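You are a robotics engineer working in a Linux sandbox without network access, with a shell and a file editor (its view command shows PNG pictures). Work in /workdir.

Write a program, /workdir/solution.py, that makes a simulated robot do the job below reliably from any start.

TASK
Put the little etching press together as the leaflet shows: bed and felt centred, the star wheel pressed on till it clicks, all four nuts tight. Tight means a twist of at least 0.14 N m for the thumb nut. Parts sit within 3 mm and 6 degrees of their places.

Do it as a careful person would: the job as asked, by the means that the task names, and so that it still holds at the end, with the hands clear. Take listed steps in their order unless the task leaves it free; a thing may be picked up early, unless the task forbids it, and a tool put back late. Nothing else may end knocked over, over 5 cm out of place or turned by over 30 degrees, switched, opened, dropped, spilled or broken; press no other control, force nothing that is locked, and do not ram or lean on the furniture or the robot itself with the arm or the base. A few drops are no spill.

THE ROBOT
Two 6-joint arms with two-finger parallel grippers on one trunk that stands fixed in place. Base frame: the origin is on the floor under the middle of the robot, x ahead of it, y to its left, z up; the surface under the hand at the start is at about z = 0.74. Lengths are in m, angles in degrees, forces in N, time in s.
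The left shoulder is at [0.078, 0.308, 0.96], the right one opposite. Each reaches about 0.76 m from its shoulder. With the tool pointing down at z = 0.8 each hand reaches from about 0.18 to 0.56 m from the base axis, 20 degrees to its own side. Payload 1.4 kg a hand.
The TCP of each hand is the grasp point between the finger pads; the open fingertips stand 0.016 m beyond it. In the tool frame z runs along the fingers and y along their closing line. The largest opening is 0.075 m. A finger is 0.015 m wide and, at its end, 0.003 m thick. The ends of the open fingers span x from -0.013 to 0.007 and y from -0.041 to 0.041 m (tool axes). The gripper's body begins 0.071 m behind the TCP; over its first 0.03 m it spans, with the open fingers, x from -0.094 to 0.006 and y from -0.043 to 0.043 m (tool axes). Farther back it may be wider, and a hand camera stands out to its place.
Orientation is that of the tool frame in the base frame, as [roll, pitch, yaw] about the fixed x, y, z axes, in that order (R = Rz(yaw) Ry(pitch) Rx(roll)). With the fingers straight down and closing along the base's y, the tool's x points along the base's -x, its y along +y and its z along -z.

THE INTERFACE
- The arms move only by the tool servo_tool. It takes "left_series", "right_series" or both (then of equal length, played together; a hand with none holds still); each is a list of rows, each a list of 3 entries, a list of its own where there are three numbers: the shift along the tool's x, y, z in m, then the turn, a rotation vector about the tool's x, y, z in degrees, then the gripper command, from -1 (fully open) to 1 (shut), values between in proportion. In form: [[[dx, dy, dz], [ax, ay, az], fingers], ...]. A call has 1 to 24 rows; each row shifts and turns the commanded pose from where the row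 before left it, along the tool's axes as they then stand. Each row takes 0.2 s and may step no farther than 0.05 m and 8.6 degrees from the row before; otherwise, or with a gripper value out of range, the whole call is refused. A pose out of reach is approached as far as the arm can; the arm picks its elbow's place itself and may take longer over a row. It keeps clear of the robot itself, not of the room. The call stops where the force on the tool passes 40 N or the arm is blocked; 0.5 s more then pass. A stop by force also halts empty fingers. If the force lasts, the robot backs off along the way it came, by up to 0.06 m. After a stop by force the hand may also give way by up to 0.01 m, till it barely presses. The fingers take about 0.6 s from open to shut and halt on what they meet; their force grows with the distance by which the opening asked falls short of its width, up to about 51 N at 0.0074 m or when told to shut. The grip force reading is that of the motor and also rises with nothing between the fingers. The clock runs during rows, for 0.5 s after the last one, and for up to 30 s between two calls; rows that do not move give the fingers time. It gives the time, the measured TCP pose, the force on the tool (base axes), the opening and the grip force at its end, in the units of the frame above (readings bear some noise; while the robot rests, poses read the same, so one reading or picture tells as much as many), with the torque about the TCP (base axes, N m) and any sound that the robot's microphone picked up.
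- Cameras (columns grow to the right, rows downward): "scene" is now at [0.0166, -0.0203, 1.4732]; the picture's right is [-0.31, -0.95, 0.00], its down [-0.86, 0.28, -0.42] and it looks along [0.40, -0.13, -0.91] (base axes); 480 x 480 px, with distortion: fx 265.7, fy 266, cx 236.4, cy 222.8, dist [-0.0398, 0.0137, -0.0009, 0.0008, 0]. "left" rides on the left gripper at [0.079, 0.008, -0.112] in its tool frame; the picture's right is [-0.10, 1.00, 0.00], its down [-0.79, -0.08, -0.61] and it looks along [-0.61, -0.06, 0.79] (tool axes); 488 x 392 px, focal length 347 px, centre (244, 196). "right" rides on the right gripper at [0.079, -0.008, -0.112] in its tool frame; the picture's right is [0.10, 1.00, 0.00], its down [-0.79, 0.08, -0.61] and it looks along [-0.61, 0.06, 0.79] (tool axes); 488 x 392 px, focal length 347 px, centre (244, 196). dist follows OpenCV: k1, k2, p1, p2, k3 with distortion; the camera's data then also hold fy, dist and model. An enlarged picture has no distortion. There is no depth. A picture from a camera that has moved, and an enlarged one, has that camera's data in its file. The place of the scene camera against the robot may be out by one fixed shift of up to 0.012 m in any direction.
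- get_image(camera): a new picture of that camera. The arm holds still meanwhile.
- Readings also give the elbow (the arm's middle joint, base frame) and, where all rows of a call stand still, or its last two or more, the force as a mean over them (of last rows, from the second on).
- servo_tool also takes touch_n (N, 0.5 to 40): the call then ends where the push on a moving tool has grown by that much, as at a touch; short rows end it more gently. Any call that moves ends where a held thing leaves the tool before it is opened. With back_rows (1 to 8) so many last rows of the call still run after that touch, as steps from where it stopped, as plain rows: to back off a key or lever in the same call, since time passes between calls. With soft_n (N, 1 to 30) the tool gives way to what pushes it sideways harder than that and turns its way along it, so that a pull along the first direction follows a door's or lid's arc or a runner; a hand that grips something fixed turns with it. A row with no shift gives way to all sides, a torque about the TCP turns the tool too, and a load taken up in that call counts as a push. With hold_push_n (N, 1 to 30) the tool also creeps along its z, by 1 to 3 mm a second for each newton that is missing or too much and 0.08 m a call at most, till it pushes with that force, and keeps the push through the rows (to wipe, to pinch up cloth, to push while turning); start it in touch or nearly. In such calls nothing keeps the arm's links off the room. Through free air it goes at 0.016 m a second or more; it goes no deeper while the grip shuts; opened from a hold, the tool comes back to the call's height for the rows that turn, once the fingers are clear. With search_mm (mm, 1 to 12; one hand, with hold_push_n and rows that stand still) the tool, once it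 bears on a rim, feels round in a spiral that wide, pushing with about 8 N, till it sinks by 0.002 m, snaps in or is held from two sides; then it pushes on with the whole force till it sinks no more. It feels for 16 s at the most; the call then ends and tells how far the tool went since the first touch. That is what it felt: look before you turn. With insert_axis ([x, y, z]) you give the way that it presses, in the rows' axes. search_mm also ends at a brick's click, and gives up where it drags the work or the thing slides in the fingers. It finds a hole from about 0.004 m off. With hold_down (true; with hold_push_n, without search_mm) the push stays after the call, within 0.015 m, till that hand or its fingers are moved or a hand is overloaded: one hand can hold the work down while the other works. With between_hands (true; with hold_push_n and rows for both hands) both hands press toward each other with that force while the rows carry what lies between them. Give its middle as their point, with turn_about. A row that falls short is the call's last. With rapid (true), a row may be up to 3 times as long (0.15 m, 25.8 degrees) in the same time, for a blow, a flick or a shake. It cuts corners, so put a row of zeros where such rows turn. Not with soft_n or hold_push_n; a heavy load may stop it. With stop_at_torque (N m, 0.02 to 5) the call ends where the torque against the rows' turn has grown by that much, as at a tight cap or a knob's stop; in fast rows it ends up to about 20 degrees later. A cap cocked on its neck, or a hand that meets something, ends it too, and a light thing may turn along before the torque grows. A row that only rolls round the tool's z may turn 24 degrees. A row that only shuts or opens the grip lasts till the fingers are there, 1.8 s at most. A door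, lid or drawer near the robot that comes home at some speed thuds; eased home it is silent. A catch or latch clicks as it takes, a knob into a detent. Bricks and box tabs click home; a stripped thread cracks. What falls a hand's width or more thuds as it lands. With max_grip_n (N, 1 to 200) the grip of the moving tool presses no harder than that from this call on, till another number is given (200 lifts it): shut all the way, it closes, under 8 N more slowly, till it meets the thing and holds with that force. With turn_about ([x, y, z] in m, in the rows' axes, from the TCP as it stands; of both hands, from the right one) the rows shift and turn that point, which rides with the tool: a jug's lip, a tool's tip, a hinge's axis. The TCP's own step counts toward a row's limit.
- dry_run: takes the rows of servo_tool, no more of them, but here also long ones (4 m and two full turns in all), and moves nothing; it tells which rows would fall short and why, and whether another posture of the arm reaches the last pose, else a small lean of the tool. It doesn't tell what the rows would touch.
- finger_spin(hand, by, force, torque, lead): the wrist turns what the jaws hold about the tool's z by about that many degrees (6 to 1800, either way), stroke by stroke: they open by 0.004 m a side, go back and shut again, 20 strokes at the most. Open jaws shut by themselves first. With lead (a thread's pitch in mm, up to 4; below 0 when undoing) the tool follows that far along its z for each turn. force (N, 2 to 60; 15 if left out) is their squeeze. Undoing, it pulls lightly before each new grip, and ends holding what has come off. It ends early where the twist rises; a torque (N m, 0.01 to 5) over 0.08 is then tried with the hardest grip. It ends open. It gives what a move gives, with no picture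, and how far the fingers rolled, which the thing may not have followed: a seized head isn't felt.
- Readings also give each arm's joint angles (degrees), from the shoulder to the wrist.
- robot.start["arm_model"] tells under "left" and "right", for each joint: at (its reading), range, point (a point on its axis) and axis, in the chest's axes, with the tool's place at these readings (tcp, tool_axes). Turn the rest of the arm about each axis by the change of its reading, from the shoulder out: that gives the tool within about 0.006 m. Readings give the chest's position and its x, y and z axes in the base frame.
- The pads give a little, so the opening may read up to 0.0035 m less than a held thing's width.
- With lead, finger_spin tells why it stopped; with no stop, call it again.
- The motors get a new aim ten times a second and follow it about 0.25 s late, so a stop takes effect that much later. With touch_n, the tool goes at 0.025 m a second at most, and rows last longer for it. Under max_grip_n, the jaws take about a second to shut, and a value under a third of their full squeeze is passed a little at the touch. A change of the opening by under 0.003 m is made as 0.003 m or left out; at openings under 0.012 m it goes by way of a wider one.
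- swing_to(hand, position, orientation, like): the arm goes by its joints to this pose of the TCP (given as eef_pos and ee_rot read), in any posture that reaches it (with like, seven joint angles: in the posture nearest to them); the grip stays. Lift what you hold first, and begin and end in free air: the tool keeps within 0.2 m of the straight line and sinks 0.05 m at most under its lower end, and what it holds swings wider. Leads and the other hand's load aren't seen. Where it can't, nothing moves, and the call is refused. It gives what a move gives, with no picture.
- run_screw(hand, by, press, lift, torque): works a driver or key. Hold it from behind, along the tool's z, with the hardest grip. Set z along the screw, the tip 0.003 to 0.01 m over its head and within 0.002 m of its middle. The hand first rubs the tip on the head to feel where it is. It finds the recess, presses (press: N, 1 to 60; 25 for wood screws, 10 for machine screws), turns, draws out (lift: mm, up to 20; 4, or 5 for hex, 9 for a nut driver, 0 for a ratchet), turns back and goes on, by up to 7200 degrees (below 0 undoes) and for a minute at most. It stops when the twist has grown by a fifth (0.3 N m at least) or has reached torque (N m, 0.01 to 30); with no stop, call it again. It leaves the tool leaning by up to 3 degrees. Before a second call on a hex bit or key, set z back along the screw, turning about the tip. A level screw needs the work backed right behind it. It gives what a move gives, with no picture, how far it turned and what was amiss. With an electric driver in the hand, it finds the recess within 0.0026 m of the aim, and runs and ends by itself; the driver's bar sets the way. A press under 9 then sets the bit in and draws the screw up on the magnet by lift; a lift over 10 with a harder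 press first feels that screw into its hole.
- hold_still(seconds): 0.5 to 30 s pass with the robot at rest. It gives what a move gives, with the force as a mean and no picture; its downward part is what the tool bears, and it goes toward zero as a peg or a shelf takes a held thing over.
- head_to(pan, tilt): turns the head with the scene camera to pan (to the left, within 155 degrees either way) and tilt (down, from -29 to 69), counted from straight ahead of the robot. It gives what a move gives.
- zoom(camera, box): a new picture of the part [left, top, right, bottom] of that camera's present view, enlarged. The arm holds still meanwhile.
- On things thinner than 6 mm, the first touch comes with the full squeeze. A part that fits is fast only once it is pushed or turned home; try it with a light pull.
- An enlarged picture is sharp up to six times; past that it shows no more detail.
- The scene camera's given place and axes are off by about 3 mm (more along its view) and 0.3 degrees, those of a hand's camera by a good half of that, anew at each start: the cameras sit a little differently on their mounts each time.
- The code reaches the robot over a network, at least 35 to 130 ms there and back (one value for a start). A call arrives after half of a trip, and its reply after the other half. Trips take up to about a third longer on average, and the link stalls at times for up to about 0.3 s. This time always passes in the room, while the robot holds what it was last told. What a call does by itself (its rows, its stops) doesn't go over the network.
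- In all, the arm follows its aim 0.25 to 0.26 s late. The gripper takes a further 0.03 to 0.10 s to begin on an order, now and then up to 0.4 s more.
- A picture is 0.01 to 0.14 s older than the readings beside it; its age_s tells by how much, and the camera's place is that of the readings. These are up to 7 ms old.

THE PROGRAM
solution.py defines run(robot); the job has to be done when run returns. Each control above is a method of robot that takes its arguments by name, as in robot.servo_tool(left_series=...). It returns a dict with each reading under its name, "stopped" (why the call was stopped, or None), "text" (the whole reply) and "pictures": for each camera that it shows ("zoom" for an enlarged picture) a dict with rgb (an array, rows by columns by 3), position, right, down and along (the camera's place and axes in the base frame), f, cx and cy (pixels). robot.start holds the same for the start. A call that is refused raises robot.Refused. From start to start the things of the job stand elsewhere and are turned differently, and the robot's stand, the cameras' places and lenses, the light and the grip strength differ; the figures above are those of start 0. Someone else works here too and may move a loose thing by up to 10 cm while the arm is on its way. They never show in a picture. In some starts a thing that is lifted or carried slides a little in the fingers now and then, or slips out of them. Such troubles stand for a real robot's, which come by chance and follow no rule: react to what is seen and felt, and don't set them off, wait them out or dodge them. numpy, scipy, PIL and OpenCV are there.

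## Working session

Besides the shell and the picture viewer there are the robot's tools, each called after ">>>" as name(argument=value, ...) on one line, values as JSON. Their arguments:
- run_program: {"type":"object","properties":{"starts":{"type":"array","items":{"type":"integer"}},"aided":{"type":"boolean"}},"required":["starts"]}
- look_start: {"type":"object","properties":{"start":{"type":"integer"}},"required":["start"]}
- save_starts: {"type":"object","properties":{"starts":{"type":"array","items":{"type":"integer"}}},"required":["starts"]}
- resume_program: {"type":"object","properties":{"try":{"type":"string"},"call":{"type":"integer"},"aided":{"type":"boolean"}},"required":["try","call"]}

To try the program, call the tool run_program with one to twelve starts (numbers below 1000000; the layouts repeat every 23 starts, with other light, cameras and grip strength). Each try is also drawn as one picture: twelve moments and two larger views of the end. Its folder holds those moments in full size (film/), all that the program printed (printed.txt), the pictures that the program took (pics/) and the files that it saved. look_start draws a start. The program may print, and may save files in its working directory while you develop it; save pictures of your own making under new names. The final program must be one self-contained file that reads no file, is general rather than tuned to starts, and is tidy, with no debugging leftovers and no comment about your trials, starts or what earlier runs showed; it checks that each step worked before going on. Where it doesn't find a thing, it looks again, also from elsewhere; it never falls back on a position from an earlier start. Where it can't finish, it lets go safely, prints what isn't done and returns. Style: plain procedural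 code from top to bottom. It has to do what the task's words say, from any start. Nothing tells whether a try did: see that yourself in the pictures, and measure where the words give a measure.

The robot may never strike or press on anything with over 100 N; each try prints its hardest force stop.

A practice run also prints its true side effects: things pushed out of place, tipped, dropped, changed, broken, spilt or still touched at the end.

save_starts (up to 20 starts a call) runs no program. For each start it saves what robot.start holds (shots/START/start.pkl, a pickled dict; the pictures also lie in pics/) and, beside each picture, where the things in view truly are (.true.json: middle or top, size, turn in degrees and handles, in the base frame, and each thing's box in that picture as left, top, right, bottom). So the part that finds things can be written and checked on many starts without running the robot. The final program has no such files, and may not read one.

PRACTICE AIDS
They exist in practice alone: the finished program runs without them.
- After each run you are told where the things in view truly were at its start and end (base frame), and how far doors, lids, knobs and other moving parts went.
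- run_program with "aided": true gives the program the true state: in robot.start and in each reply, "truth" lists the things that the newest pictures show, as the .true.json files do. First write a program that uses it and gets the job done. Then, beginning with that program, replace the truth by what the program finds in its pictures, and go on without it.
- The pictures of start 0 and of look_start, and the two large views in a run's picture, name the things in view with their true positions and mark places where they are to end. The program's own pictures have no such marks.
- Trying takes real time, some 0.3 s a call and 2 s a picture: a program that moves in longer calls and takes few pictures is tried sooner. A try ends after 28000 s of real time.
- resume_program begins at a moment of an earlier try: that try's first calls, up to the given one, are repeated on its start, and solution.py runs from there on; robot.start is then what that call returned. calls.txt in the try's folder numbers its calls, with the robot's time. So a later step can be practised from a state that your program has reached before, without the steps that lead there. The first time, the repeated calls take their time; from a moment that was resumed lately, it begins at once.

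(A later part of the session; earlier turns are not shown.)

```bash
cd /workdir; grep -E "^\[(2[5-9][0-9]|3[0-9][0-9]) " runs/044_start35/printed.txt | cut -c1-260; cat src/60*
```

```text
[250 t468] arrive [-7.2 -7.2  4.4 -1.1  1.7  0.1] 
[251 t468]    see right wheel True 0.78 n524 s1.3 [-0.7 -0.6  0.3  0.  -0.1 -0.2] 
[252 t470] arrive [ 0.9 -1.4  1.4 -0.4 -0.3  0.3] 
[253 t472] arrive [ 0.3 -0.   0.2 -0.1 -0.1  0.2] 
[254 t474]    slide right miss [ 0.9 -1.   0.4 -0.3 -0.1 -0.3] F [-0.4  1.3  2.3]
[255 t475] grip wheel right True cost 15.6 open 20.5 hold [ -7.  -7.  33. -50. 122.  24.] lean 50 
[256 t477]    slide right miss [-1.9  2.   0.8  0.4  0.3 -0. ] F [-0.3  0.5 -1.9]
[257 t477]    see right wheel True 0.78 n450 s1.0 [ 0.2 -0.2  1.  -0.1  0.1 -0.3] 
[261 t491]    see right base True 0.68 n411 s3.2 [-2.8  1.4  2.6 -0.2  0.3  0.9] 
[261 t491]    see right cheek False 0.00 n0  
[261 t491]    see right cheek False 0.80 n194 s6.3 [ 0.7  1.2 -0.1  0.1  0.1 -0.8] 
[261 t491]    see right drive True 0.66 n95 s1.7 [ 1.   0.1 -0.2  0.1  0.  -0.3] 
[261 t491]    see right wheel True 0.76 n384 s0.3 [ 0.2  0.  -0.2 -0.   0.  -0. ] 
[261 t491] measure True wheel miss [ 1.  31.2 -4.6  0.8  0.   0.9] in hand [  18.   -0.   27.   51. -121.  -24.] 
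[262 t494] arrive [ 0.2  0.5  1.7 -0.5 -0.2  0.3] 
[263 t494]    see right base True 0.68 n403 s3.4 [-0.1  2.   2.5  0.1  0.   0. ] 
[263 t494]    see right cheek False 0.00 n0  
[263 t494]    see right cheek True 0.80 n254 s0.5 [-0.2  1.3  0.2 -0.   0.  -1.1] 
[263 t494]    see right drive True 0.66 n100 s2.8 [ 0.8 -1.4 -0.8 -0.4 -0.1  0.2] 
[263 t494]    see right wheel True 0.75 n394 s0.3 [ 0.2  0.  -0.2 -0.   0.   0. ] 
[264 t494]    see scene base True 0.71 n356 s1.5 [ 0.6 -2.7 -0.4 -0.2 -0.1  1.1] 
[264 t494]    see scene cheek True 0.78 n224 s2.1 [ 4.  -1.9 -7.3  0.1 -0.  -0.3] 
[264 t494]    see scene cheek True 0.79 n179 s3.2 [ 4.   0.2 -8.6 -0.  -0.1 -0.5] 
[264 t494]    see scene drive True 0.85 n53 s1.0 [ 4.  -0.6 -9.  -0.  -0.   0.1] 
[264 t494]    see scene wheel False 0.27 n41 s1.7 [  6.   -1.1 -12.7  -0.   -0.   -0.1] 
[264 t494] measure True wheel miss [-1.6 22.4  3.3  0.5  0.   0.1] in hand [  18.   -0.   27.   51. -121.  -24.] 
[265 t497] arrive [ 0.5 -0.2  0.6 -0.  -0.2 -0.1] 
[266 t497]    see right base True 0.62 n373 s3.1 [-1.7  2.7  1.1  0.1  0.1  0.2] 
[266 t497]    see right cheek False 0.00 n0  
[266 t497]    see right cheek True 0.83 n237 s5.0 [ 0.9  0.6 -0.2 -0.1  0.2 -0.5] 
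[266 t497]    see right drive True 0.72 n79 s1.7 [ 0.6 -0.6 -0.9  0.   0.   0.1] 
[266 t497]    see right wheel True 0.76 n395 s0.3 [ 0.2 -0.  -0.2 -0.  -0.   0. ] 
[267 t497]    see scene base True 0.68 n356 s2.6 [-0.2 -0.1  0.1 -0.1 -0.1  0.3] 
[267 t497]    see scene cheek True 0.77 n237 s2.1 [ 3.5 -1.9 -6.5  0.1  0.1 -0.1] 
[267 t497]    see scene cheek True 0.75 n153 s1.7 [ 3.8 -0.3 -8.3  0.  -0.1 -0.2] 
[267 t497]    see scene drive True 0.85 n46 s0.9 [  5.2  -1.  -11.1  -0.   -0.    0.1] 
[267 t497]    see scene wheel False 0.32 n34 s2.0 [  9.   -0.5 -19.9   0.    0.   -0.2] 
[267 t497] measure True wheel miss [-1.1 13.9  0.9 -0.2  0.  -0.2] in hand [  19.    0.   27.   51. -122.  -24.] 
[268 t500] arrive [-0.4 -0.5  0.8 -0.   0.2  0. ] 
[269 t502] arrive [-0.5  0.3 -0.4 -0.2  0.   0. ] 
[269 t502] line_up miss [ 0.5 16.1 -0.3  0.2  0.   0. ] 
[270 t505]    slide right miss [ 0.2 -1.8 -0.6 -0.1  0.1 -0. ] F [-1.9  6.7 -2.1]
[270 t505] enter True side 0 miss [ 0.3  1.8 -0.6  0.1  0.  -0. ] 
[271 t506]    slide right miss [ 0.3 -3.5 -0.4 -0.7  0.2 -0.4] F [-3.1  8.8  0.3]
[272 t506]    see right base True 0.69 n272 s2.2 [-1.1 -0.6  1.3 -0.3 -0.   0.1] 
[272 t506]    see right cheek False 0.00 n0  
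[272 t506]    see right cheek True 0.83 n304 s1.7 [ 1.   0.2 -0.9 -0.1 -0.1 -0.7] 
[272 t506]    see right drive False 0.82 n24 s1.4 [ 1.1 -0.5 -1.1 -0.1 -0.  -0. ] 
[272 t506]    see right wheel True 0.75 n393 s1.7 [-0.2 -0.1  0.3 -0.7 -0.2 -0.6] 
[273 t506]    see scene base True 0.64 n352 s1.4 [ 0.5 -0.8 -0.4 -0.2 -0.1  1. ] 
[273 t506]    see scene cheek True 0.75 n234 s1.9 [ 2.4 -1.6 -4.6  0.   0.  -0.3] 
[273 t506]    see scene cheek True 0.61 n90 s1.1 [ 3.1 -0.  -6.7 -0.  -0.  -0.1] 
[273 t506]    see scene drive True 0.71 n31 s1.7 [-2.5  0.1  3.9  0.1  0.  -0.3] 
[273 t506]    see scene wheel False 0.31 n15 s0.9 [-6.4  0.3 14.2  0.  -0.   0. ] 
[273 t506] measure True wheel miss [ 1.   1.3 -0.1  0.1  0.   0.2] in hand [  19.   -0.   27.   50. -121.  -24.] 
[273 t506] lower True drop 0.0 miss [ 1.   1.3 -0.1  0.1  0.   0.2] 
[274 t508] press 6 None F [-2.27  1.62 -1.24] T [ 0.15 -0.01  0.16] moved [ 0.  -0.1 -0.1  0.2 -0.2 -0.3] lead [-0.5  0.3  0.4  3.8  0.9  0.2] [-0.1  0.5  0.9 -0.1  0.3  0.1]
[275 t509] press 10 None F [-1.96  4.88 -1.85] T [0.17 0.05 0.21] moved [-0.1  0.1 -0.6  1.  -0.2  0.1] lead [-0.7  0.1  0.9  5.6  1.6  0. ] [ 0.1 -0.   1.8 -0.3  0.3 -0.2]
[276 t510] press 14 None F [-3.99 15.01 -2.3 ] T [0.14 0.05 0.27] moved [-0.2  0.  -0.3  0.8 -0.1 -0.2] lead [-1.   0.4  0.4  7.8  2.1  0.2] [ 0.7 -1.1  1.6 -0.6  0.3 -0.1]
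[278 t512]    see right base True 0.67 n315 s1.6 [-1.5  2.8  0.8  0.2  0.   0.4] 
[278 t512]    see right cheek False 0.00 n0  
[278 t512]    see right cheek True 0.82 n313 s1.6 [ 0.8  0.3 -0.5 -0.2 -0.1 -1. ] 
[278 t512]    see right drive False 0.71 n24 s0.7 [ 0.6 -0.3 -0.6 -0.  -0.  -0. ] 
[278 t512]    see right wheel True 0.75 n370 s0.5 [ 0.1  0.  -0.1  0.1  0.1  0.2] 
[279 t512]    see scene base True 0.64 n351 s1.7 [ 0.9 -1.9  0.5 -0.2 -0.1  0.8] 
[279 t512]    see scene cheek True 0.76 n233 s1.9 [ 1.9 -1.4 -3.4  0.   0.  -0.3] 
[279 t512]    see scene cheek True 0.58 n99 s1.1 [ 3.5 -0.1 -7.  -0.   0.  -0.1] 
[279 t512]    see scene drive True 0.69 n36 s1.5 [-3.5  0.5  5.9  0.   0.  -0.2] 
[279 t512]    see scene wheel False 0.41 n16 s1.2 [ 1.9 -0.8 -3.5 -0.  -0.  -0.2] 
[279 t512] measure True wheel miss [ 0.   4.2 -0.9  0.4  0.  -0.1] in hand [  19.    0.   27.   50. -121.  -24.] 
[283 t525]    see left base True 0.71 n474 s2.3 [ 6.8 -2.8 -0.1  0.2 -0.5  0.4] 
[283 t525]    see left cheek True 0.71 n135 s1.9 [ 0.4  0.  -1.5  0.   0.   0.3] 
[283 t525]    see left cheek True 0.78 n170 s1.9 [-0.   1.2 -1.7 -0.2  0.1 -1. ] 
[284 t527]    slide left miss [ 1.3 -0.5  0.3 -0.4 -0.4 -0.4] F [-4.7  4.6 -0.9]
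[285 t528]    slide left miss [ 0.7  0.5 -0.2  0.1 -0.1 -0.4] F [ 1.1 -1.   1.4]
[286 t530]    slide left miss [ 1.4  1.3 -4.3  0.5 -0.6  0.1] F [-1.5  0.9  5.9]
[287 t530]   TEXT servo_tool left hand out of reach, approached as far as the arm can: row 2 (row 2: the arm would meet the robot's body; short by 0.0 m and 0.0 degrees)
[287 t530] hold_down True F [ 1.14  3.76 10.18] 
[288 t532]   STOP servo_tool stopped in row 3 (left hand): the arm was blocked (hand on something outside)
[288 t532]   TEXT servo_tool stops so far: 1
[288 t532] press 6 stopped in row 3 (left hand): the arm was blocked (hand on something outside); the commanded pose is now the measured one F [ 0.99  5.73 -2.96] T [-0.02 -0.02  0.04] moved [-0.1  0.1  0.3  0.4 -0.1 -0.3] lead [-0.4  0.  -0.   3.8  0.7  0.3] 
[289 t532]   STOP servo_tool stopped in row 1 (left hand): the arm was blocked (hand on something outside)
[289 t532]   TEXT servo_tool stops so far: 2
[290 t533]   STOP servo_tool stopped in row 1 (left hand): the arm was blocked (hand on something outside)
[290 t533]   TEXT servo_tool stops so far: 3
[291 t535]   TEXT servo_tool stops so far: 3
[291 t535]    slide left miss [-0.2  0.4  3.9  0.1  0.1  0.1] F [-1.1  0.5 -1.6]
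[292 t541]   TEXT servo_tool stops so far: 3
[293 t546]   TEXT servo_tool stops so far: 3
[294 t546]    see right base True 0.61 n361 s1.7 [-5.2  4.2  0.5  0.   0.2  0.7] 
[294 t546]    see right cheek False 0.00 n0  
[294 t546]    see right cheek True 0.83 n321 s1.8 [ 0.8  0.1 -0.9 -0.1 -0.1 -0.6] 
[294 t546]    see right drive False 0.76 n22 s3.3 [-0.2 -0.3 -0.8 -0.2 -0.   0.2] 
[294 t546]    see right wheel True 0.75 n371 s0.7 [ 0.2  0.  -0.2  0.3  0.1  0.2] 
[295 t546]    see scene base True 0.65 n362 s3.7 [ 0.7 -1.   0.9 -0.2 -0.1  0.7] 
[295 t546]    see scene cheek True 0.75 n240 s2.6 [ 1.6 -1.6 -2.1  0.1  0.1  0. ] 
[295 t546]    see scene cheek True 0.58 n97 s0.6 [ 3.4 -0.4 -7.4  0.  -0.  -0. ] 
[295 t546]    see scene drive True 0.74 n33 s2.2 [-6.8  0.8 12.3  0.   0.  -0.2] 
[295 t546]    see scene wheel False 0.28 n14 s1.2 [-4.5 -0.2 10.8  0.  -0.  -0.1] 
[295 t546] measure True wheel miss [-1.3  0.8  0.1  0.1  0.  -0.7] in hand [  19.    0.   27.   50. -121.  -24.] 
[296 t548]   TEXT servo_tool stops so far: 3
[297 t554]   TEXT servo_tool stops so far: 3
[298 t559]   TEXT servo_tool stops so far: 3
[299 t559]    see left base True 0.63 n280 s1.2 [ 3.7 -3.2 -0.7 -0.1  0.   0.6] 
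[299 t559]    see left cheek True 0.77 n276 s1.5 [-0.  -1.   0.6 -0.2  0.1 -0.4] 
[299 t559]    see left cheek True 0.78 n364 s1.8 [-0.7  1.5 -1.2 -0.2  0.1 -0.7] 
[300 t560]   TEXT servo_tool left hand out of reach, approached as far as the arm can: row 1 (row 1: the arm would meet the other arm; short by 0.007 m and 1.0 degrees) | stops so far: 3
[300 t560]    slide left miss [  4.7  -8.1 -10.3  -1.2   0.5  -0. ] F [-4.   4.  -1.6]
[301 t561]   TEXT servo_tool left hand out of reach, approached as far as the arm can: row 1 (row 1: the arm would meet the other arm; short by 0.007 m and 1.0 degrees) | stops so far: 3
[301 t561]    slide left miss [  4.6  -7.9 -10.3  -1.2   0.5  -0.1] F [-4.4  5.  -2.4]
[302 t562]   TEXT servo_tool left hand out of reach, approached as far as the arm can: row 1 (row 1: the arm would meet the other arm; short by 0.009 m and 0.0 degrees) | stops so far: 3
[302 t562]    slide left miss [  4.3  -7.4 -27.5  -1.2   0.5  -0.1] F [-4.5  4.  -1.4]
[303 t562]   TEXT servo_tool left hand out of reach, approached as far as the arm can: row 1 (row 1: the arm would meet the other arm; short by 0.01 m and 0.0 degrees) | stops so far: 3
[303 t562]    slide left miss [  4.   -7.1 -27.6  -1.1   0.5  -0.1] F [-2.9  3.  -1.5]
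[304 t564]   TEXT servo_tool stops so far: 3
[304 t564]    slide left miss [-0.1  0.5 -6.1 -0.  -0.  -0. ] F [-0.1  1.2  0.8]
[305 t565]   TEXT servo_tool left hand out of reach, approached as far as the arm can: row 1 (row 1: the arm would meet the robot's body; short by 0.0 m and 0.0 degrees) | stops so far: 3
[305 t565] hold_down True F [ 0.4 -1.4  1.7] 
[306 t566]   STOP servo_tool stopped in row 3 (left hand): the arm was blocked (arm near the other arm)
[306 t566]   TEXT servo_tool stops so far: 4
[306 t566] press 6 stopped in row 3 (left hand): the arm was blocked (arm near the other arm); the commanded pose is now the measured one F [-0.48  6.71 -2.02] T [-0.08  0.04 -0.01] moved [-0.1  0.  -0.   0.2  0.   0. ] lead [-0.4  0.2  0.3  4.   0.6 -0. ] [ 0
[307 t567]   STOP servo_tool stopped in row 1 (left hand): the arm was blocked (arm near the other arm)
[307 t567]   TEXT servo_tool stops so far: 5
[308 t567]   TEXT servo_tool left hand out of reach, approached as far as the arm can: row 1 (row 1: the arm would meet the other arm; short by 0.005 m and 0.0 degrees) | stops so far: 5
[309 t568]   TEXT servo_tool stops so far: 5
[309 t568]    slide left miss [ 0.  -0.   0.1  0.   0.   0. ] F [ 0.6 -0.8  1.2]
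[310 t574]   TEXT servo_tool stops so far: 5
[311 t580]   TEXT servo_tool stops so far: 5
[312 t582]   TEXT servo_tool stops so far: 5
[313 t582]    see right base True 0.67 n299 s2.3 [-2.7  2.4  0.7  0.2  0.1  1. ] 
[313 t582]    see right cheek False 0.00 n0  
[313 t582]    see right cheek True 0.83 n314 s2.0 [ 0.2  0.4 -0.5 -0.2 -0.2 -0.7] 
[313 t582]    see right drive False 0.68 n23 s2.1 [-0.1 -0.2 -0.6 -0.1 -0.   0.1] 
[313 t582]    see right wheel True 0.74 n380 s0.1 [ 0.1  0.  -0.1 -0.  -0.   0. ] 
[314 t582]    see scene base True 0.65 n360 s3.0 [-0.2  0.1  1.2 -0.2 -0.1  0.6] 
[314 t582]    see scene cheek True 0.76 n237 s1.8 [ 1.6 -1.2 -2.6  0.1  0.  -0.1] 
[314 t582]    see scene cheek True 0.61 n96 s0.9 [ 2.4 -0.2 -5.6 -0.  -0.1 -0. ] 
[314 t582]    see scene drive True 0.73 n33 s1.9 [-5.2  0.6  9.5  0.   0.  -0.2] 
[314 t582]    see scene wheel False 0.27 n12 s1.0 [ 3.   0.2 -7.3 -0.   0.   0.1] 
[314 t582] measure True wheel miss [-1.3  0.8  0.2  0.1  0.  -0.7] in hand [  19.    0.   27.   51. -121.  -24.] 
[315 t584]   TEXT servo_tool stops so far: 5
[316 t585]   TEXT servo_tool stops so far: 5
[316 t585]    slide right miss [-2.6 -1.  -1.7 -0.   0.4 -0.1] F [-0.6 -4.4  2.4]
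[317 t587]   TEXT servo_tool stops so far: 5
[317 t587]    slide right miss [ 1.4  0.9  3.5  0.4 -0.2 -0.2] F [ 0.3  0.  -1.9]
[318 t587]    see right base True 0.63 n309 s4.1 [-0.6  1.5  0.9  0.2  0.1  0.5] 
[318 t587]    see right cheek False 0.00 n0  
[318 t587]    see right cheek True 0.82 n350 s3.5 [ 0.8  0.1 -0.9 -0.1 -0.1 -0.3] 
[318 t587]    see right drive False 0.83 n24 s1.7 [-0.7  0.2  0.4 -0.  -0.   0.1] 
[318 t587]    see right wheel True 0.78 n439 s0.9 [-0.4  0.7 -0.6 -0.6  0.2  0.7] 
[319 t587]    see scene base True 0.66 n371 s2.2 [ 0.6  0.2 -0.5 -0.1 -0.1  0.3] 
[319 t587]    see scene cheek True 0.77 n238 s1.7 [ 1.6 -0.9 -2.4  0.1  0.  -0.1] 
[319 t587]    see scene cheek True 0.54 n149 s1.0 [ 3.1 -0.1 -6.5  0.  -0.  -0.1] 
[319 t587]    see scene drive True 0.74 n38 s1.8 [-5.   0.6  9.2  0.   0.  -0.1] 
[319 t587]    see scene wheel False 0.21 n33 s0.8 [ 3.5  0.1 -8.2 -0.   0.   0.1] 
[319 t587] measure True wheel miss [-0.9  0.8  0.3 -0.6  0.  -0.7] in hand  
[319 t587] release 0 [('wheel', array([-0.9,  0.8,  0.3, -0.6,  0. , -0.7]))] 
[319 t587] checkpoint wheel
[319 t587] TROUBLE the wheel does not click ['attempt', 'attempt', 'f', 'mount']
[319 t587] checkpoint trouble?
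[320 t590]   TEXT servo_tool stops so far: 5
[320 t590]    slide right miss [-0.2 -0.7 -0.5 -0.3  0.  -0.1] F [ 0.6  0.5 -2. ]
[321 t596]   TEXT servo_tool stops so far: 5
[322 t601]   TEXT servo_tool stops so far: 5
[322 t601] TROUBLE the wheel does not click ['attempt', 'attempt', 'f', 'mount']
[322 t601] checkpoint trouble?
[322 t601] TROUBLE the wheel does not click ['attempt', 'attempt', 'f', 'mount']
[322 t601] checkpoint trouble?
[322 t601] TROUBLE the wheel does not click ['attempt', 'attempt', 'f', 'mount']
[322 t601] checkpoint trouble?
[322 t601] TROUBLE the wheel does not click ['attempt', 'attempt', 'f', 'mount']
[322 t601] checkpoint trouble?
[322 t601] TROUBLE the wheel does not click ['attempt', 'attempt', 'f', 'mount']
[322 t601] checkpoint trouble?
[322 t601] checkpoint end
[322 t601] END [('cheek', [0.6, -0.2, 0.1]), ('cheek', [0.4, 0.1, 0.0]), ('guide', [-0.0, -0.6, 0.0]), ('guide', [0.0, -0.1, 0.0]), ('drive', [-0.4, -0.2, -0.0]), ('wheel', [-0.9, 0.8, 0.3])]
[322 t601] cpu 75 rss 530


# ---------------------------------------------------------------- room to move

TRUNK = make_shape([box(-80, 110, -560, 560, 700, 900), box(0, 145, -170, 170, 700, 920), rod(900 * Z, 1500 * Z, 55)]
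                   + [rod([60, 300 * s, low], [60, 300 * s, high], radius)
                      for s in SIGNS for low, high, radius in ((760, 880, 102), (880, 1010, 72))], 50)


def other(arm):
    return world.arms[arm is world.arms[0]]


def carried(arm):
    """The part in a hand, with all that is mounted on it."""
< truncated lines 193-197 >
...pper_shape(round(arm.opening)), arm.tool)] + limbs(arm, true_joints(arm))


def obstacles(arm, without=()):
    """The shapes and poses of all that an arm has to plan around, but for the table; an empty hand can make way."""
    bodies = [part for part in world.parts if part.found and part not in carried(arm)] + world.boards + world.fixtures
    things = [(body.shape, where(body)) for body in bodies if body not in without] + [(TRUNK, np.eye(4))]
    return things + (shapes_of(other(arm)) if other(arm).load else [])


def apart(shape, poses, second, T, most):
    """How far a shape at each of the poses is from a second shape at T, up to most."""
    result = np.full(len(poses), float(most))
    M = inverse(T) @ poses
    centres = spot(M, (shape.low + shape.high) / 2)
    outside = np.maximum(second.low - centres, centres - second.high).clip(0)
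    near = np.flatnonzero(norm(outside) < norm(shape.high - shape.low) / 2 + most)
    for batch in np.array_split(near, len(near) // 200 + 1) if len(near) else ():
        result[batch] = np.minimum(gap(second, apply(M[batch], shape.corners), most).min(1),
                                   gap(shape, apply(inverse(M[batch]), second.probes), most).min(1))
    return result


def clearance(shape, poses, things, most=15):
    """How far a shape at each of the poses is from the table and from the things, up to most."""
    result = np.minimum(apply(poses, shape.corners)[..., 2].min(1) - TABLE, most)
    for second, T in things:
        alive = np.flatnonzero(result > -3)
        result[alive] = np.minimum(result[alive], apart(shape, poses[alive], second, T, most))
    return result


def trunk_room(arm, tools, u):
    """How much nearer the robot lets the hand and the wrist come to its trunk, and to postures that it has refused."""
    pitch, heading = u[..., 1:4].sum(-1) * RAD, u[..., 0] * RAD
    wrist = np.stack([np.sin(pitch) * np.cos(heading), np.sin(pitch) * np.sin(heading), np.cos(pitch)], -1)
    points = apply(tools, np.array([[90, 0, -128], [-20, 0, -60], [-44, 0, -195], -HAND]))
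    points[..., 3, :] -= WRIST * wrist
    rooms = [2 * np.abs(u - barred)[..., :5].max(-1) - 12 for barred in arm.barred]
    return np.min(rooms + [(gap(TRUNK, points, 112.0) - [33, 92, 33, 66]).min(-1)], axis=0)


def leeway(arm, tools):
    """How many degrees the joints keep from their ends, or how many mm the arm from the trunk, at these poses."""
    u = solve(arm, tools)
    low, high = np.minimum(u, u - arm.error[0]), np.maximum(u, u - arm.error[0])
    ends = np.minimum(np.minimum(low - LOWEST, HIGHEST - high).min(-1), (low[..., 2] - STRAIGHT - 10) / 2)
    return np.minimum(ends, trunk_room(arm, tools, u))


def room_along(arm, joints, most=25, with_load=True):
    """The clearance of the gripper, of what it holds and of the wrist at each of the joint angles."""
    tools, second = forward(arm, joints), shapes_of(other(arm))
    things = obstacles(arm) + ([] if other(arm).load else second)
    room = clearance(gripper_shape(round(max(arm.opening, opening_of(arm.fingers)))), tools, things, most)
    if arm.load and with_load:
        room = np.minimum(room, clearance(arm.load.shape, tools @ arm.load.T, things, most))
    for shape, poses in limbs(arm, joints)[1:]:
        room = np.minimum(room, clearance(shape, poses, second, most))
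    return room


def joint_line(arm, a, b):
    """Joint angles from a to b in steps that each fit a row."""
    travel = norm(np.diff(spot(forward(arm, np.linspace(a, b, 7))), axis=0)).max() * 6
    count = int(max(travel / 22, np.abs(b - a)[[0, 4, 5]].sum() / 7.5, np.abs(b - a).max() / 7.5)) + 1
    return np.linspace(a, b, count + 1)[1:]


def raised(arm, tool, height, inward=0.0):
    """Joint angles for about this pose but higher up and drawn in, leaning outward as far as that needs."""
    out = unit((spot(tool) - SHOULDER * [1, arm.side, 1]) * [1, 1, 0])
    options = np.array([nudge(tool, np.r_[height * Z - (inward + back) * out, np.cross(out, Z) * lean])
                        for back, lean in sorted(itertools.product((0, 15, 30, 60, 90), (0, 6, 12, 20, 30)), key=sum)])
    good = np.flatnonzero(leeway(arm, options) > 3)
    return solve(arm, options[good[0]]) if len(good) else None


def route(arm, goal):
    """Joint angles along a free way from where the arm is to a pose of the tool."""
    def route_room(joints):
        return np.minimum(room_along(arm, joints), 14 + trunk_room(arm, forward(arm, joints), joints) / 2)

    start, end = true_joints(arm), solve(arm, goal)
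    wanted = min(22.0, max(6.0, 0.4 * norm(spot(goal) - spot(arm.tool))))
    at_ends = route_room(np.array([start, end])) - 0.5

    def shortfall(vias):
        stops = [start] + [via for via in vias if via is not None] + [end]
        joints = np.concatenate([joint_line(arm, a, b) for a, b in zip(stops, stops[1:])])
        tips = spot(forward(arm, joints))
        needed = np.minimum(wanted, np.minimum(at_ends[0] + 0.3 * norm(tips - spot(arm.tool)),
                                               at_ends[1] + 0.3 * norm(tips - spot(goal))))
        room = route_room(joints)
        return (needed - room).max() + 100 * (room.min() < min(1, at_ends.min())), joints

    top = max(spot(arm.tool)[2], spot(goal)[2])
    plans = [[]] + [[raised(arm, T, up + level * (top - spot(T)[2])) for T in (arm.tool, goal)]
                    for up, level in ((30, 0), (30, 1), (70, 1), (120, 1), (170, 1))]
    plans += [[raised(arm, arm.tool, up, inward), raised(arm, arm.tool, 120, inward), raised(arm, goal, 70)]
              for inward in (40, 90) for up in (15, 50)]
    for _ in range(30):
        ups = [raised(arm, T, world.dice.uniform(20, 170)) for T in (arm.tool, goal)]
        middle = (start + end) / 2 + world.dice.normal(size=6) * [12, 12, 12, 12, 12, 20] - [0, 20, 0, 0, 0, 0]
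        plans.append([ups[0], middle.clip(LOWEST + 8, HIGHEST - 8), ups[1]])
    best = (np.inf, None)
    for vias in plans:
        best = min(best, shortfall(vias), key=lambda tried: tried[0])
        if best[0] <= 0:
            break
    if best[0] > 17:
        raise Trouble(f'no free way for the {arm.name} arm')
    return best[1]


# ---------------------------------------------------------------- moving

STICTION = np.array([0.17, 0.3, 0.25, 0.5, 0.5, 0.3])


def opening_of(fingers):
    return (1 - fingers) / 2 * WIDEST


def fingers_for(opening):
    return float(np.clip(1 - 2 * opening / WIDEST, -1, 1))


def note_reply(reply):
    for arm in world.arms:
        note_joints(arm, solve(arm, tool_reading(reply, arm)))
        arm.opening = reply[arm.name + '_opening'] * 1000
        arm.force = np.array(reply.get(arm.name + '_mean force', reply[arm.name + '_force']))
        arm.torque = np.array(reply[arm.name + '_torque'])
    world.clicked |= any('heard' in line and ('snap' in line or 'click' in line) for line in reply['text'].splitlines())
    return reply


def row_between(A, B, fingers):
    step = between(np.eye(4), inverse(A) @ B)
    return [(step[:3] / 1000).tolist(), step[3:].tolist(), float(fingers)]


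def nearest_on(path, T):
    """The pose along a path that is nearest to T."""
    shares = np.linspace(0, 1, 21)[:, None]
    poses = np.concatenate([nudge(A, between(A, B) * shares) for A, B in zip(path, path[1:])])
    return poses[norm(between(poses, T)).argmin()]


def servo(aims, **options):
    """Send arms (aims holds pairs of an arm and poses, as the robot reads them) on; say if they were stopped."""
    for first in range(0, len(aims[0][1]), 24):
        paths = [(arm, [arm.aim] + list(poses[first:first + 24])) for arm, poses in aims]
        series = {arm.name + '_series': [row_between(A, B, arm.fingers) for A, B in zip(path, path[1:])]
                  for arm, path in paths}
        reply = world.robot.servo_tool(**series, **options)
        stopped = reply['stopped'] or ('fell short' if 'short' in reply['text'] else None)
        for arm, path in paths:
            if not stopped and len(path) > 5:
                for u in solve(arm, np.array(path[1:-3])) + arm.read - solve(arm, arm.aim):
                    note_joints(arm, u)
            if stopped and "row's line" in stopped:
                arm.aim = nearest_on(path, tool_reading(reply, arm))
            else:
                arm.aim = tool_reading(reply, arm) if stopped or 'hold_push_n' in options else path[-1]
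        note_reply(reply)
        for arm, _ in paths:
            if any(line.startswith(arm.name) and "robot's body" in line for line in reply['text'].splitlines()):
                arm.barred.append(true_joints(arm))
            if arm.load and arm.load is not world.base and arm.opening < arm.gripped - 6:
                lose_load(arm)
        if stopped:
            return stopped
    return None


def lose_load(arm):
    """Note that the part has slipped out of the fingers."""
    part, arm.load = arm.load, None
    restart(part, where(part), six(30, 30))
    part.found = False
    raise Trouble(f'the {part.kind} slipped out of the {arm.name} hand')


def aims_for(arm, joints):
    """The poses to send so that the joints truly come to these angles."""
    play = np.clip(arm.play + (joints[-1] - joints[max(0, len(joints) - 4)]) / PLAY, -1, 1) if len(joints) > 1 else \
        np.clip(arm.play + (joints[-1] - true_joints(arm)) / PLAY, -1, 1)
    return forward(arm, joints - joint_error(arm, joints, play))


def in_rows(arm, poses):
    """The poses with as many in between as the size of a row calls for."""
    result = [arm.aim]
    for T in poses:
        A, step = result[-1], between(result[-1], T)
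        count = int(max(norm(step[:3]) / 45, norm(step[3:]) / 8.4)) + 1
        result += list(nudge(A, step * np.arange(1, count + 1)[:, None] / count))
    return result[1:]


def travel(arm, goal):
    """Bring the tool to a pose by a free way."""
    for _ in range(3):
        if norm(between(forward(arm, arm.read), arm.aim)[:3]) > 15:
            arm.aim = forward(arm, arm.read)
        poses = in_rows(arm, aims_for(arm, route(arm, goal)))
        stopped = servo([(arm, poses + poses[-1:])])
        if not stopped:
            arm.aim = nudge(arm.aim, 0.3 * between(arm.aim, forward(arm, arm.read)))
            return
    raise Trouble(f'the {arm.name} arm was held up: {stopped}')


def line_of(arm, goal, step):
    """The poses to send for a straight move to goal; they keep the present lead of the aim over the arm."""
    way = between(arm.tool, goal)
    count = int(max(norm(way[:3]) / step, norm(way[3:]) / min(step, 6))) + 1
    joints = solve(arm, nudge(arm.tool, way * np.arange(1, count + 1)[:, None] / count))
    return in_rows(arm, nudge(aims_for(arm, joints), between(forward(arm, arm.read), arm.aim)))


def slide(arm, goal, step=10.0, **options):
    """Move the tool straight to a pose, by so many mm a row; say if it was stopped."""
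    poses = line_of(arm, goal, step)
    return servo([(arm, poses + poses[-1:])], **options)


def feel_toward(arm, goal, step, push=11):
    """Move the tool straight toward a pose until it bears on something; say whether it does."""
    way = unit(spot(goal) - spot(arm.tool))
    stopped = slide(arm, goal, step, touch_n=push)
    lag = (spot(goal) - spot(arm.tool)) @ way
    if lag > 5 and not stopped:
        servo([(arm, in_rows(arm, [shift((2 - lag) * way) @ arm.aim]))])
    return lag > (3 if stopped else 5)


def follow(arm, tools, lead=None, **options):
    """Let the fingers obey, then take the tool through poses, with the present or a given lead of the aim."""
    lead = between(forward(arm, arm.read), arm.aim) if lead is None else lead
    poses = in_rows(arm, nudge(aims_for(arm, solve(arm, tools)), lead))
    return servo([(arm, [arm.aim] + poses + poses[-1:])], **options)


def creep(arm, stops):
    """Take the tool slowly through nearby poses, with each joint's aim ahead of it by its friction."""
    tools = []
    for A, B in zip([arm.tool] + stops, stops):
        count = int(max(norm(between(A, B)[:3]) / 2, norm(between(A, B)[3:]) / 1.5)) + 1
        tools += [*nudge(A, between(A, B) * np.arange(1, count + 1)[:, None] / count), B]
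    joints, aims = solve(arm, np.array([arm.tool] + tools)), []
    lead = np.clip(solve(arm, arm.aim) - arm.read, -STICTION, STICTION)
    for before, u in zip(joints, joints[1:]):
        lead = np.clip(lead + 4 * (u - before), -STICTION, STICTION)
        aims.append(u - joint_error(arm, u, lead / STICTION) + lead)
    return servo([(arm, in_rows(arm, forward(arm, np.array(aims))))])


def steer(arm, goal, within=0.8, tries=2):
    """Make small moves until the tool is at a pose, as far as the joint readings can tell."""
    for _ in range(tries):
        miss = between(arm.tool, goal)
        if norm(miss[:3]) < within and norm(miss[3:]) < 2 * within:
            break
        slide(arm, goal)


def plan_run_up(arm, goal, out):
    """How to come to a pose from a direction so that each joint takes up its friction and play the same way each time."""
    back = solve(arm, shift(10 * out) @ goal) - solve(arm, goal)
    back *= min(1, 2.5 / np.abs(back).max())
    sides = np.where(back < 0, -1, 1)
    return Record(back=sides * np.maximum(np.abs(back), 3 * STICTION + 2 * PLAY), lead=-sides * STICTION, count=0)


def arrive(arm, goal, run_up):
    """Back off and come to a pose, learning how far the joints trail their aims; return by how many mm it is missed."""
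    joints = solve(arm, goal) + run_up.back * np.array([1, 1, 0.7, 0.45, 0.25, 0.1, 0, 0])[:, None]
    readings = joints - joint_error(arm, joints, -np.sign(run_up.back))
    stopped = servo([(arm, in_rows(arm, forward(arm, readings + run_up.lead)))])
    if stopped and 'passed its limit' in stopped:
        raise Trouble(f'the {arm.name} hand has met something')
    run_up.count += 1
    aimed = solve(arm, arm.aim)
    arm.aim = forward(arm, aimed - (aimed - arm.read - run_up.lead) / min(run_up.count, 2))
    return norm(between(arm.tool, goal)[:2])


def relax(arm):
    """Take most of the strain out of an arm that bears on something."""
    strain = between(arm.aim, forward(arm, arm.read))
    if norm(strain[:3]) > 2.5 or norm(strain[3:]) > 1.5:
        poses = in_rows(arm, nudge(arm.aim, strain * np.array([[0.35], [0.7]])))
        servo([(arm, poses)])


def stay(arm):
    """Put the aim where the arm is, or it would sag on toward the aim."""
    servo([(arm, in_rows(arm, [forward(arm, arm.read)]))])


def set_fingers(arm, opening, **options):
    arm.fingers = fingers_for(opening)
    return servo([(arm, [arm.aim])], **options)


def pointing(heading, pitch=0.0):
    """The tool pointing down with its camera behind it, then leaning ahead by pitch and turned to a heading."""
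    return turn(Z, heading) @ turn(Y, 180 - np.asarray(pitch))


def park(arm):
    """Take an arm out of the way, to its own side."""
    goal = shift([200, 500 * arm.side, 1010]) @ pointing(40 * arm.side, 10)
    if norm(spot(arm.tool) - spot(goal)) > 30:
        travel(arm, goal)
```

```bash
cd /workdir; cat src/72*
```

```text
# ---------------------------------------------------------------- choosing where the base stands and where to put things down

def stands_safely(poses, margin):
    return inside_table(apply(poses, np.array([[x, y, 0] for x in (98, -98) for y in (46, -46)]))).min(-1) > margin


def base_room(poses, things, wheel):
    """The clearance of the base at these poses, with its wheel if asked, from the things."""
    room = np.full(len(poses), 20.0)
    for shape, T in things:
        room = np.minimum(room, apart(FOOTPRINTS[wheel], poses, shape, T, 20))
    return room


def stances():
    """Poses for the base on the bare table: for each heading and side, the nearest that is safe and two behind it."""
    centre, fixed = spot(where(world.base)), [(body.shape, body.T) for body in world.boards + world.fixtures]
    found = []
    for yaw in range(0, 360, 15):
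        for y in np.arange(-180, 181, 20) + centre[1].round(-1):
            row = shift([[x, y, TABLE + FEET] for x in range(260, 620, 6)]) @ turn(Z, yaw)
            found += list(row[stands_safely(row, 7)][:11:5])
    found = np.array(found)
    return found[base_room(found, fixed, False) > 8]


def stance_costs(kind, number, poses):
    """The cost of bringing a loose part of a kind to a seat, for each of these poses of the base."""
    options, way = grasps(kind), ways(kind, number)
    best, every = np.full(len(poses), np.inf), np.arange(len(options.costs))
    lying_at = np.array([where(part) for part in parts_of(kind) if part.found and not part.seated])
    for arm in world.arms:
        takes = np.zeros(len(every))
        if len(lying_at):
            handy = grounded(SHAPES[kind], shift([420, 400 * arm.side, TABLE]) @ turn(Z, np.arange(0, 360, 30)))
            regrasp = dict(cheek=25, wheel=20, drive=16, top=14).get(kind, 8) + lying_costs(arm, kind, handy, every).min(0)
            # There is seldom room to pass a large part from one hand to the other.
            regrasp += (60 if SHAPES[kind].radius > 45 else 22) * any(arm.side * spot(lying_at)[:, 1] < 0)
            takes = np.minimum(lying_costs(arm, kind, lying_at, every), regrasp).mean(0)
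        costs = way.costs + (options.costs + takes)[way.index]
        order = cheapest(costs, len(costs))
        some = order[np.unique((way.tools[order, :3, :3] * 3).round().reshape(-1, 9), axis=0, return_index=True)[1]]
        best = np.minimum(best, (costs[some] + work_cost(arm, kind, poses[:, None], way.tools[some])).min(1))
    if list(SEATS).index(kind) >= list(SEATS).index('wheel'):
        best[base_room(poses, [(body.shape, body.T) for body in world.boards + world.fixtures], True) < 6] = np.inf
    return best.clip(max=200) + (45 - inside_table(spot(poses, spot(SEATS[kind][number]))).clip(max=45)) / 20


def mounted():
    return [part for part in world.parts if part.seated]


def open_seats(kind):
    return [number for number in range(len(SEATS[kind])) if number not in [part.number for part in parts_of(kind) if part.seated]]


@functools.cache
def handles():
    """The grasps on the posts of the bare base: their poses, widths, costs and corners (0 to 3)."""
    options, B = grasps('base'), shift((TABLE + FEET) * Z)
    steep = np.flatnonzero((options.poses[:, 2, 2] < -0.45) & (options.costs < 1))
    poses = (symmetries('base')[:, None] @ options.poses[steep]).reshape(-1, 4, 4)
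    widths, costs = np.tile(options.widths[steep], 2), np.tile(options.costs[steep], 2)
    costs = costs + room_cost(B @ poses, widths, [(SHAPES['base'], B)], [15 * Z, 35 * Z, 70 * Z])
    good = costs < 8
    return Record(poses=poses[good], widths=widths[good], costs=costs[good], corners=(poses[good, :2, 3] > 0) @ [2, 1])


def yaw_of(T):
    return np.arctan2(T[..., 1, 0], T[..., 0, 0]) / RAD


def carry_costs(poses):
    """For each two of these poses of the base, the cost of carrying it between them by two opposite posts."""
    options = handles()
    left, right = (reach_cost(arm, poses[:, None] @ options.poses, [25 * Z]) + options.costs for arm in world.arms)

    def at_both(costs):
        return np.array([np.maximum(costs, row).min(1, initial=np.inf) for row in costs])

    reach = np.min([at_both(left[:, options.corners == k]) + at_both(right[:, options.corners == 3 - k]) for k in range(4)], axis=0)
    turned = np.abs((yaw_of(poses)[:, None] - yaw_of(poses) + 180) % 360 - 180)
    return np.where(turned < 106, 14 + reach / 2 + turned / 40 + norm(spot(poses)[:, None] - spot(poses)) / 100, np.inf)


def job_costs(poses):
    """The cost of the whole job for each of these poses of the base."""
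    return sum(stance_costs(kind, number, poses) for kind in SEATS for number in range(len(SEATS[kind])))


def better_stances(places, costs, gain):
    """Poses to carry the base to next, on its way to the best of the places; none unless that gains so much."""
    here = flat(where(world.base))[None]
    poses, costs = np.concatenate([here, places]), np.r_[job_costs(here), costs]
    hops = carry_costs(poses)
    hops[0], hops[:, 0] = hops[0].clip(max=45), np.inf
    to_go = (shortest_path(hops) + costs).min(1)
    better = cheapest(hops[0] + to_go, 12)
    return poses[better[to_go[better] < to_go[0]]] if to_go[0] + gain < costs[0] else []


# The cost of a place from which no way leads straight to a seat.
NO_WAY = 70

# Small parts are turned upright in stages; let go with these tilts and spins, they still fall upright.
TILTS = dict(nut=[(28, 15)], block=[(15, 0), (12, 90)], bridge=[(46, 0)])


def fallen(part, poses):
    """The poses in which a part comes to rest when it is let go at these."""
    tilt = swing(poses[..., :3, 2] * np.sign(poses[..., 2:3, 2]), Z)
    tilt *= norm(tilt)[..., None] < 55
    return grounded(part.shape, nudge(poses, np.concatenate([0 * tilt, tilt], axis=-1)))


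def free_places(part, shunned):
    """Poses in which a part can be put down on open, level ground, clear of the shunned shapes too."""
    things = [(body.shape, where(body)) for body in world.parts + world.fixtures if body is not part and body.found]
    things += shunned + world.racks
    spots = np.array(list(itertools.product(range(240, 600, 12), range(-620, 621, 12), [TABLE + BOARD + 3])), float)
    reach = np.min([norm((spots - SHOULDER * [1, side, 1])[:, :2]) for side in SIGNS], axis=0)
    spots = spots[(reach > 230) & (reach < 500) & (inside_table(spots) > 40)]
    room = np.min([gap(shape, apply(inverse(T), spots), 90) for shape, T in things], axis=0)
    ways_to_lie = RESTS[part.kind] + TILTS[part.kind] if part.kind in TILTS else [(0, 0)]
    turns = np.concatenate([turn(Z, np.arange(0, 360, 30)) @ turn(X, tilt) @ turn(Z, spin) for tilt, spin in ways_to_lie])
    turns = turns @ shift(-(part.shape.low + part.shape.high) / 2)
    found, spacing = [], np.full(len(spots), np.inf)
    for i in np.argsort(-room.clip(max=70) - inside_table(spots).clip(max=70) / 3):
        if room[i] > 30 and spacing[i] > 40 and len(found) < 40:
            poses = grounded(part.shape, shift(spots[i]) @ turns)
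            rim = apply(poses, part.shape.corners * 1.1 + 4 * np.sign(part.shape.corners))
            level = (np.ptp(ground(rim), axis=1) == 0) & (inside_table(rim).min(1) > 15)
            if level.any():
                poses = poses[level]
                found.append(poses[np.min([apart(part.shape, poses, shape, T, 20) for shape, T in things], axis=0) > 16])
                spacing = np.minimum(spacing, norm(spots - spots[i]))
    return np.concatenate(found + [np.zeros((0, 4, 4))])


def lying_costs(arm, kind, places, index, B=None):
    """The costs of reaching the grasps with these indices on a part at each of the places, past the press if it is at B."""
    options, rows = grasps(kind), []
    holds = symmetries(kind)[:, None] @ options.poses[index]
    for some in np.array_split(places, len(places) * holds.size // 2000000 + 1):
        tools = some[:, None, None] @ holds
        steep = tools[..., 2, 2] < -0.25
        costs = np.full(steep.shape, np.inf)
        costs[steep] = ground_cost(tools[steep], np.broadcast_to(options.widths[index], steep.shape)[steep])
        costs[costs < np.inf] += reach_cost(arm, tools[costs < np.inf], [30 * Z])
        if B is not None:
            costs[costs < np.inf] += np.where(apart(gripper_shape(30), tools[costs < np.inf], FOOTPRINTS[1], B, 5) > 2, 0, np.inf)
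        rows.append(costs.min(1))
    return np.concatenate(rows)


def onward_costs(part, places, B):
    """The cost of getting a part that is let go at each of the places to a seat, with the base at B."""
    lies = fallen(part, places)
    best = NO_WAY + angle_between(lies[:, :3, 2], Z) / 5 * (part.kind not in ROLLERS)
    for arm in world.arms:
        costs = seat_costs(arm, part.kind, open_seats(part.kind)[0], B)
        depths = grasps(part.kind).depths
        index = np.concatenate([cheapest(np.where(depths == depth, costs, np.inf), 12) for depth in np.unique(depths)])
        if len(index):
            best = np.minimum(best, (costs[index] + lying_costs(arm, part.kind, lies, index, B)).min(1))
    for T in part.dead_ends:
        for i in np.flatnonzero(norm(spot(lies) - spot(T)) < 15):
            best[i] += 20 * alike(part.kind, lies[i], T, 15, 20)
    return best + 3 * (angle_between(lies[:, :3, 2], places[:, :3, 2]) > 5)


def place_plan(arm, part, hold, width, places, onward):
    """The best of the places to put down a part that is held so (with a cost); or None."""
    poses = (places[:, None] @ symmetries(part.kind)).reshape(-1, 4, 4)
    costs = np.repeat(onward, len(poses) // len(places)) + reach_cost(arm, poses @ hold, [30 * Z])
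    tools = shift(2 * Z) @ poses @ hold
    near = cheapest(costs + ground_cost(tools, width), 60)
    total = costs[near] + room_cost(tools[near], np.full(len(near), width), obstacles(arm, [part]), [30 * Z])
    for i in cheapest(total, 1):
        return Record(T=poses[near[i]], cost=total[i])


def detour_picks(part, places, onward):
    """The ways to take a part to one of the places, the best first.

    Where the part would lie on its side or head, the onward cost is lowered to that of turning it further from there.
    """
    options, T = grasps(part.kind), where(part)
    near = np.min([reach_cost(arm, (T @ symmetries(part.kind))[:, None] @ options.poses).min(0) for arm in world.arms], axis=0)
    index = cheapest(np.minimum(near, 30) + options.costs, 8000 // len(symmetries(part.kind)))
    index = np.unique([*index, *(pick.index for arm in world.arms for pick in picks(arm, part, T, options.costs, 40))])
    chance = world.dice.random(len(places))
    awkward = places[:, 2, 2] < 0.5
    some = [cheapest(np.where(awkward | (side * spot(places)[:, 1] < 0), np.inf, onward + 8 * chance), 130) for side in SIGNS]
    some = np.concatenate(some + [cheapest(np.where(awkward, chance, np.inf), 150)])
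    tables = np.array([lying_costs(arm, part.kind, places[some], index) for arm in world.arms])
    for _ in range(3):
        after = (tables + onward[some, None]).min(1) + options.costs[index]
        further = 12 + (tables + after[:, None]).min((0, 2))
        onward[some] = np.where(awkward[some], np.minimum(onward[some], further), onward[some])
    costs = np.full((2, len(options.costs)), np.inf)
    costs[:, index] = after
    return sorted([pick for arm, row in zip(world.arms, costs) for pick in picks(arm, part, T, row)], key=lambda pick: pick.cost)
```

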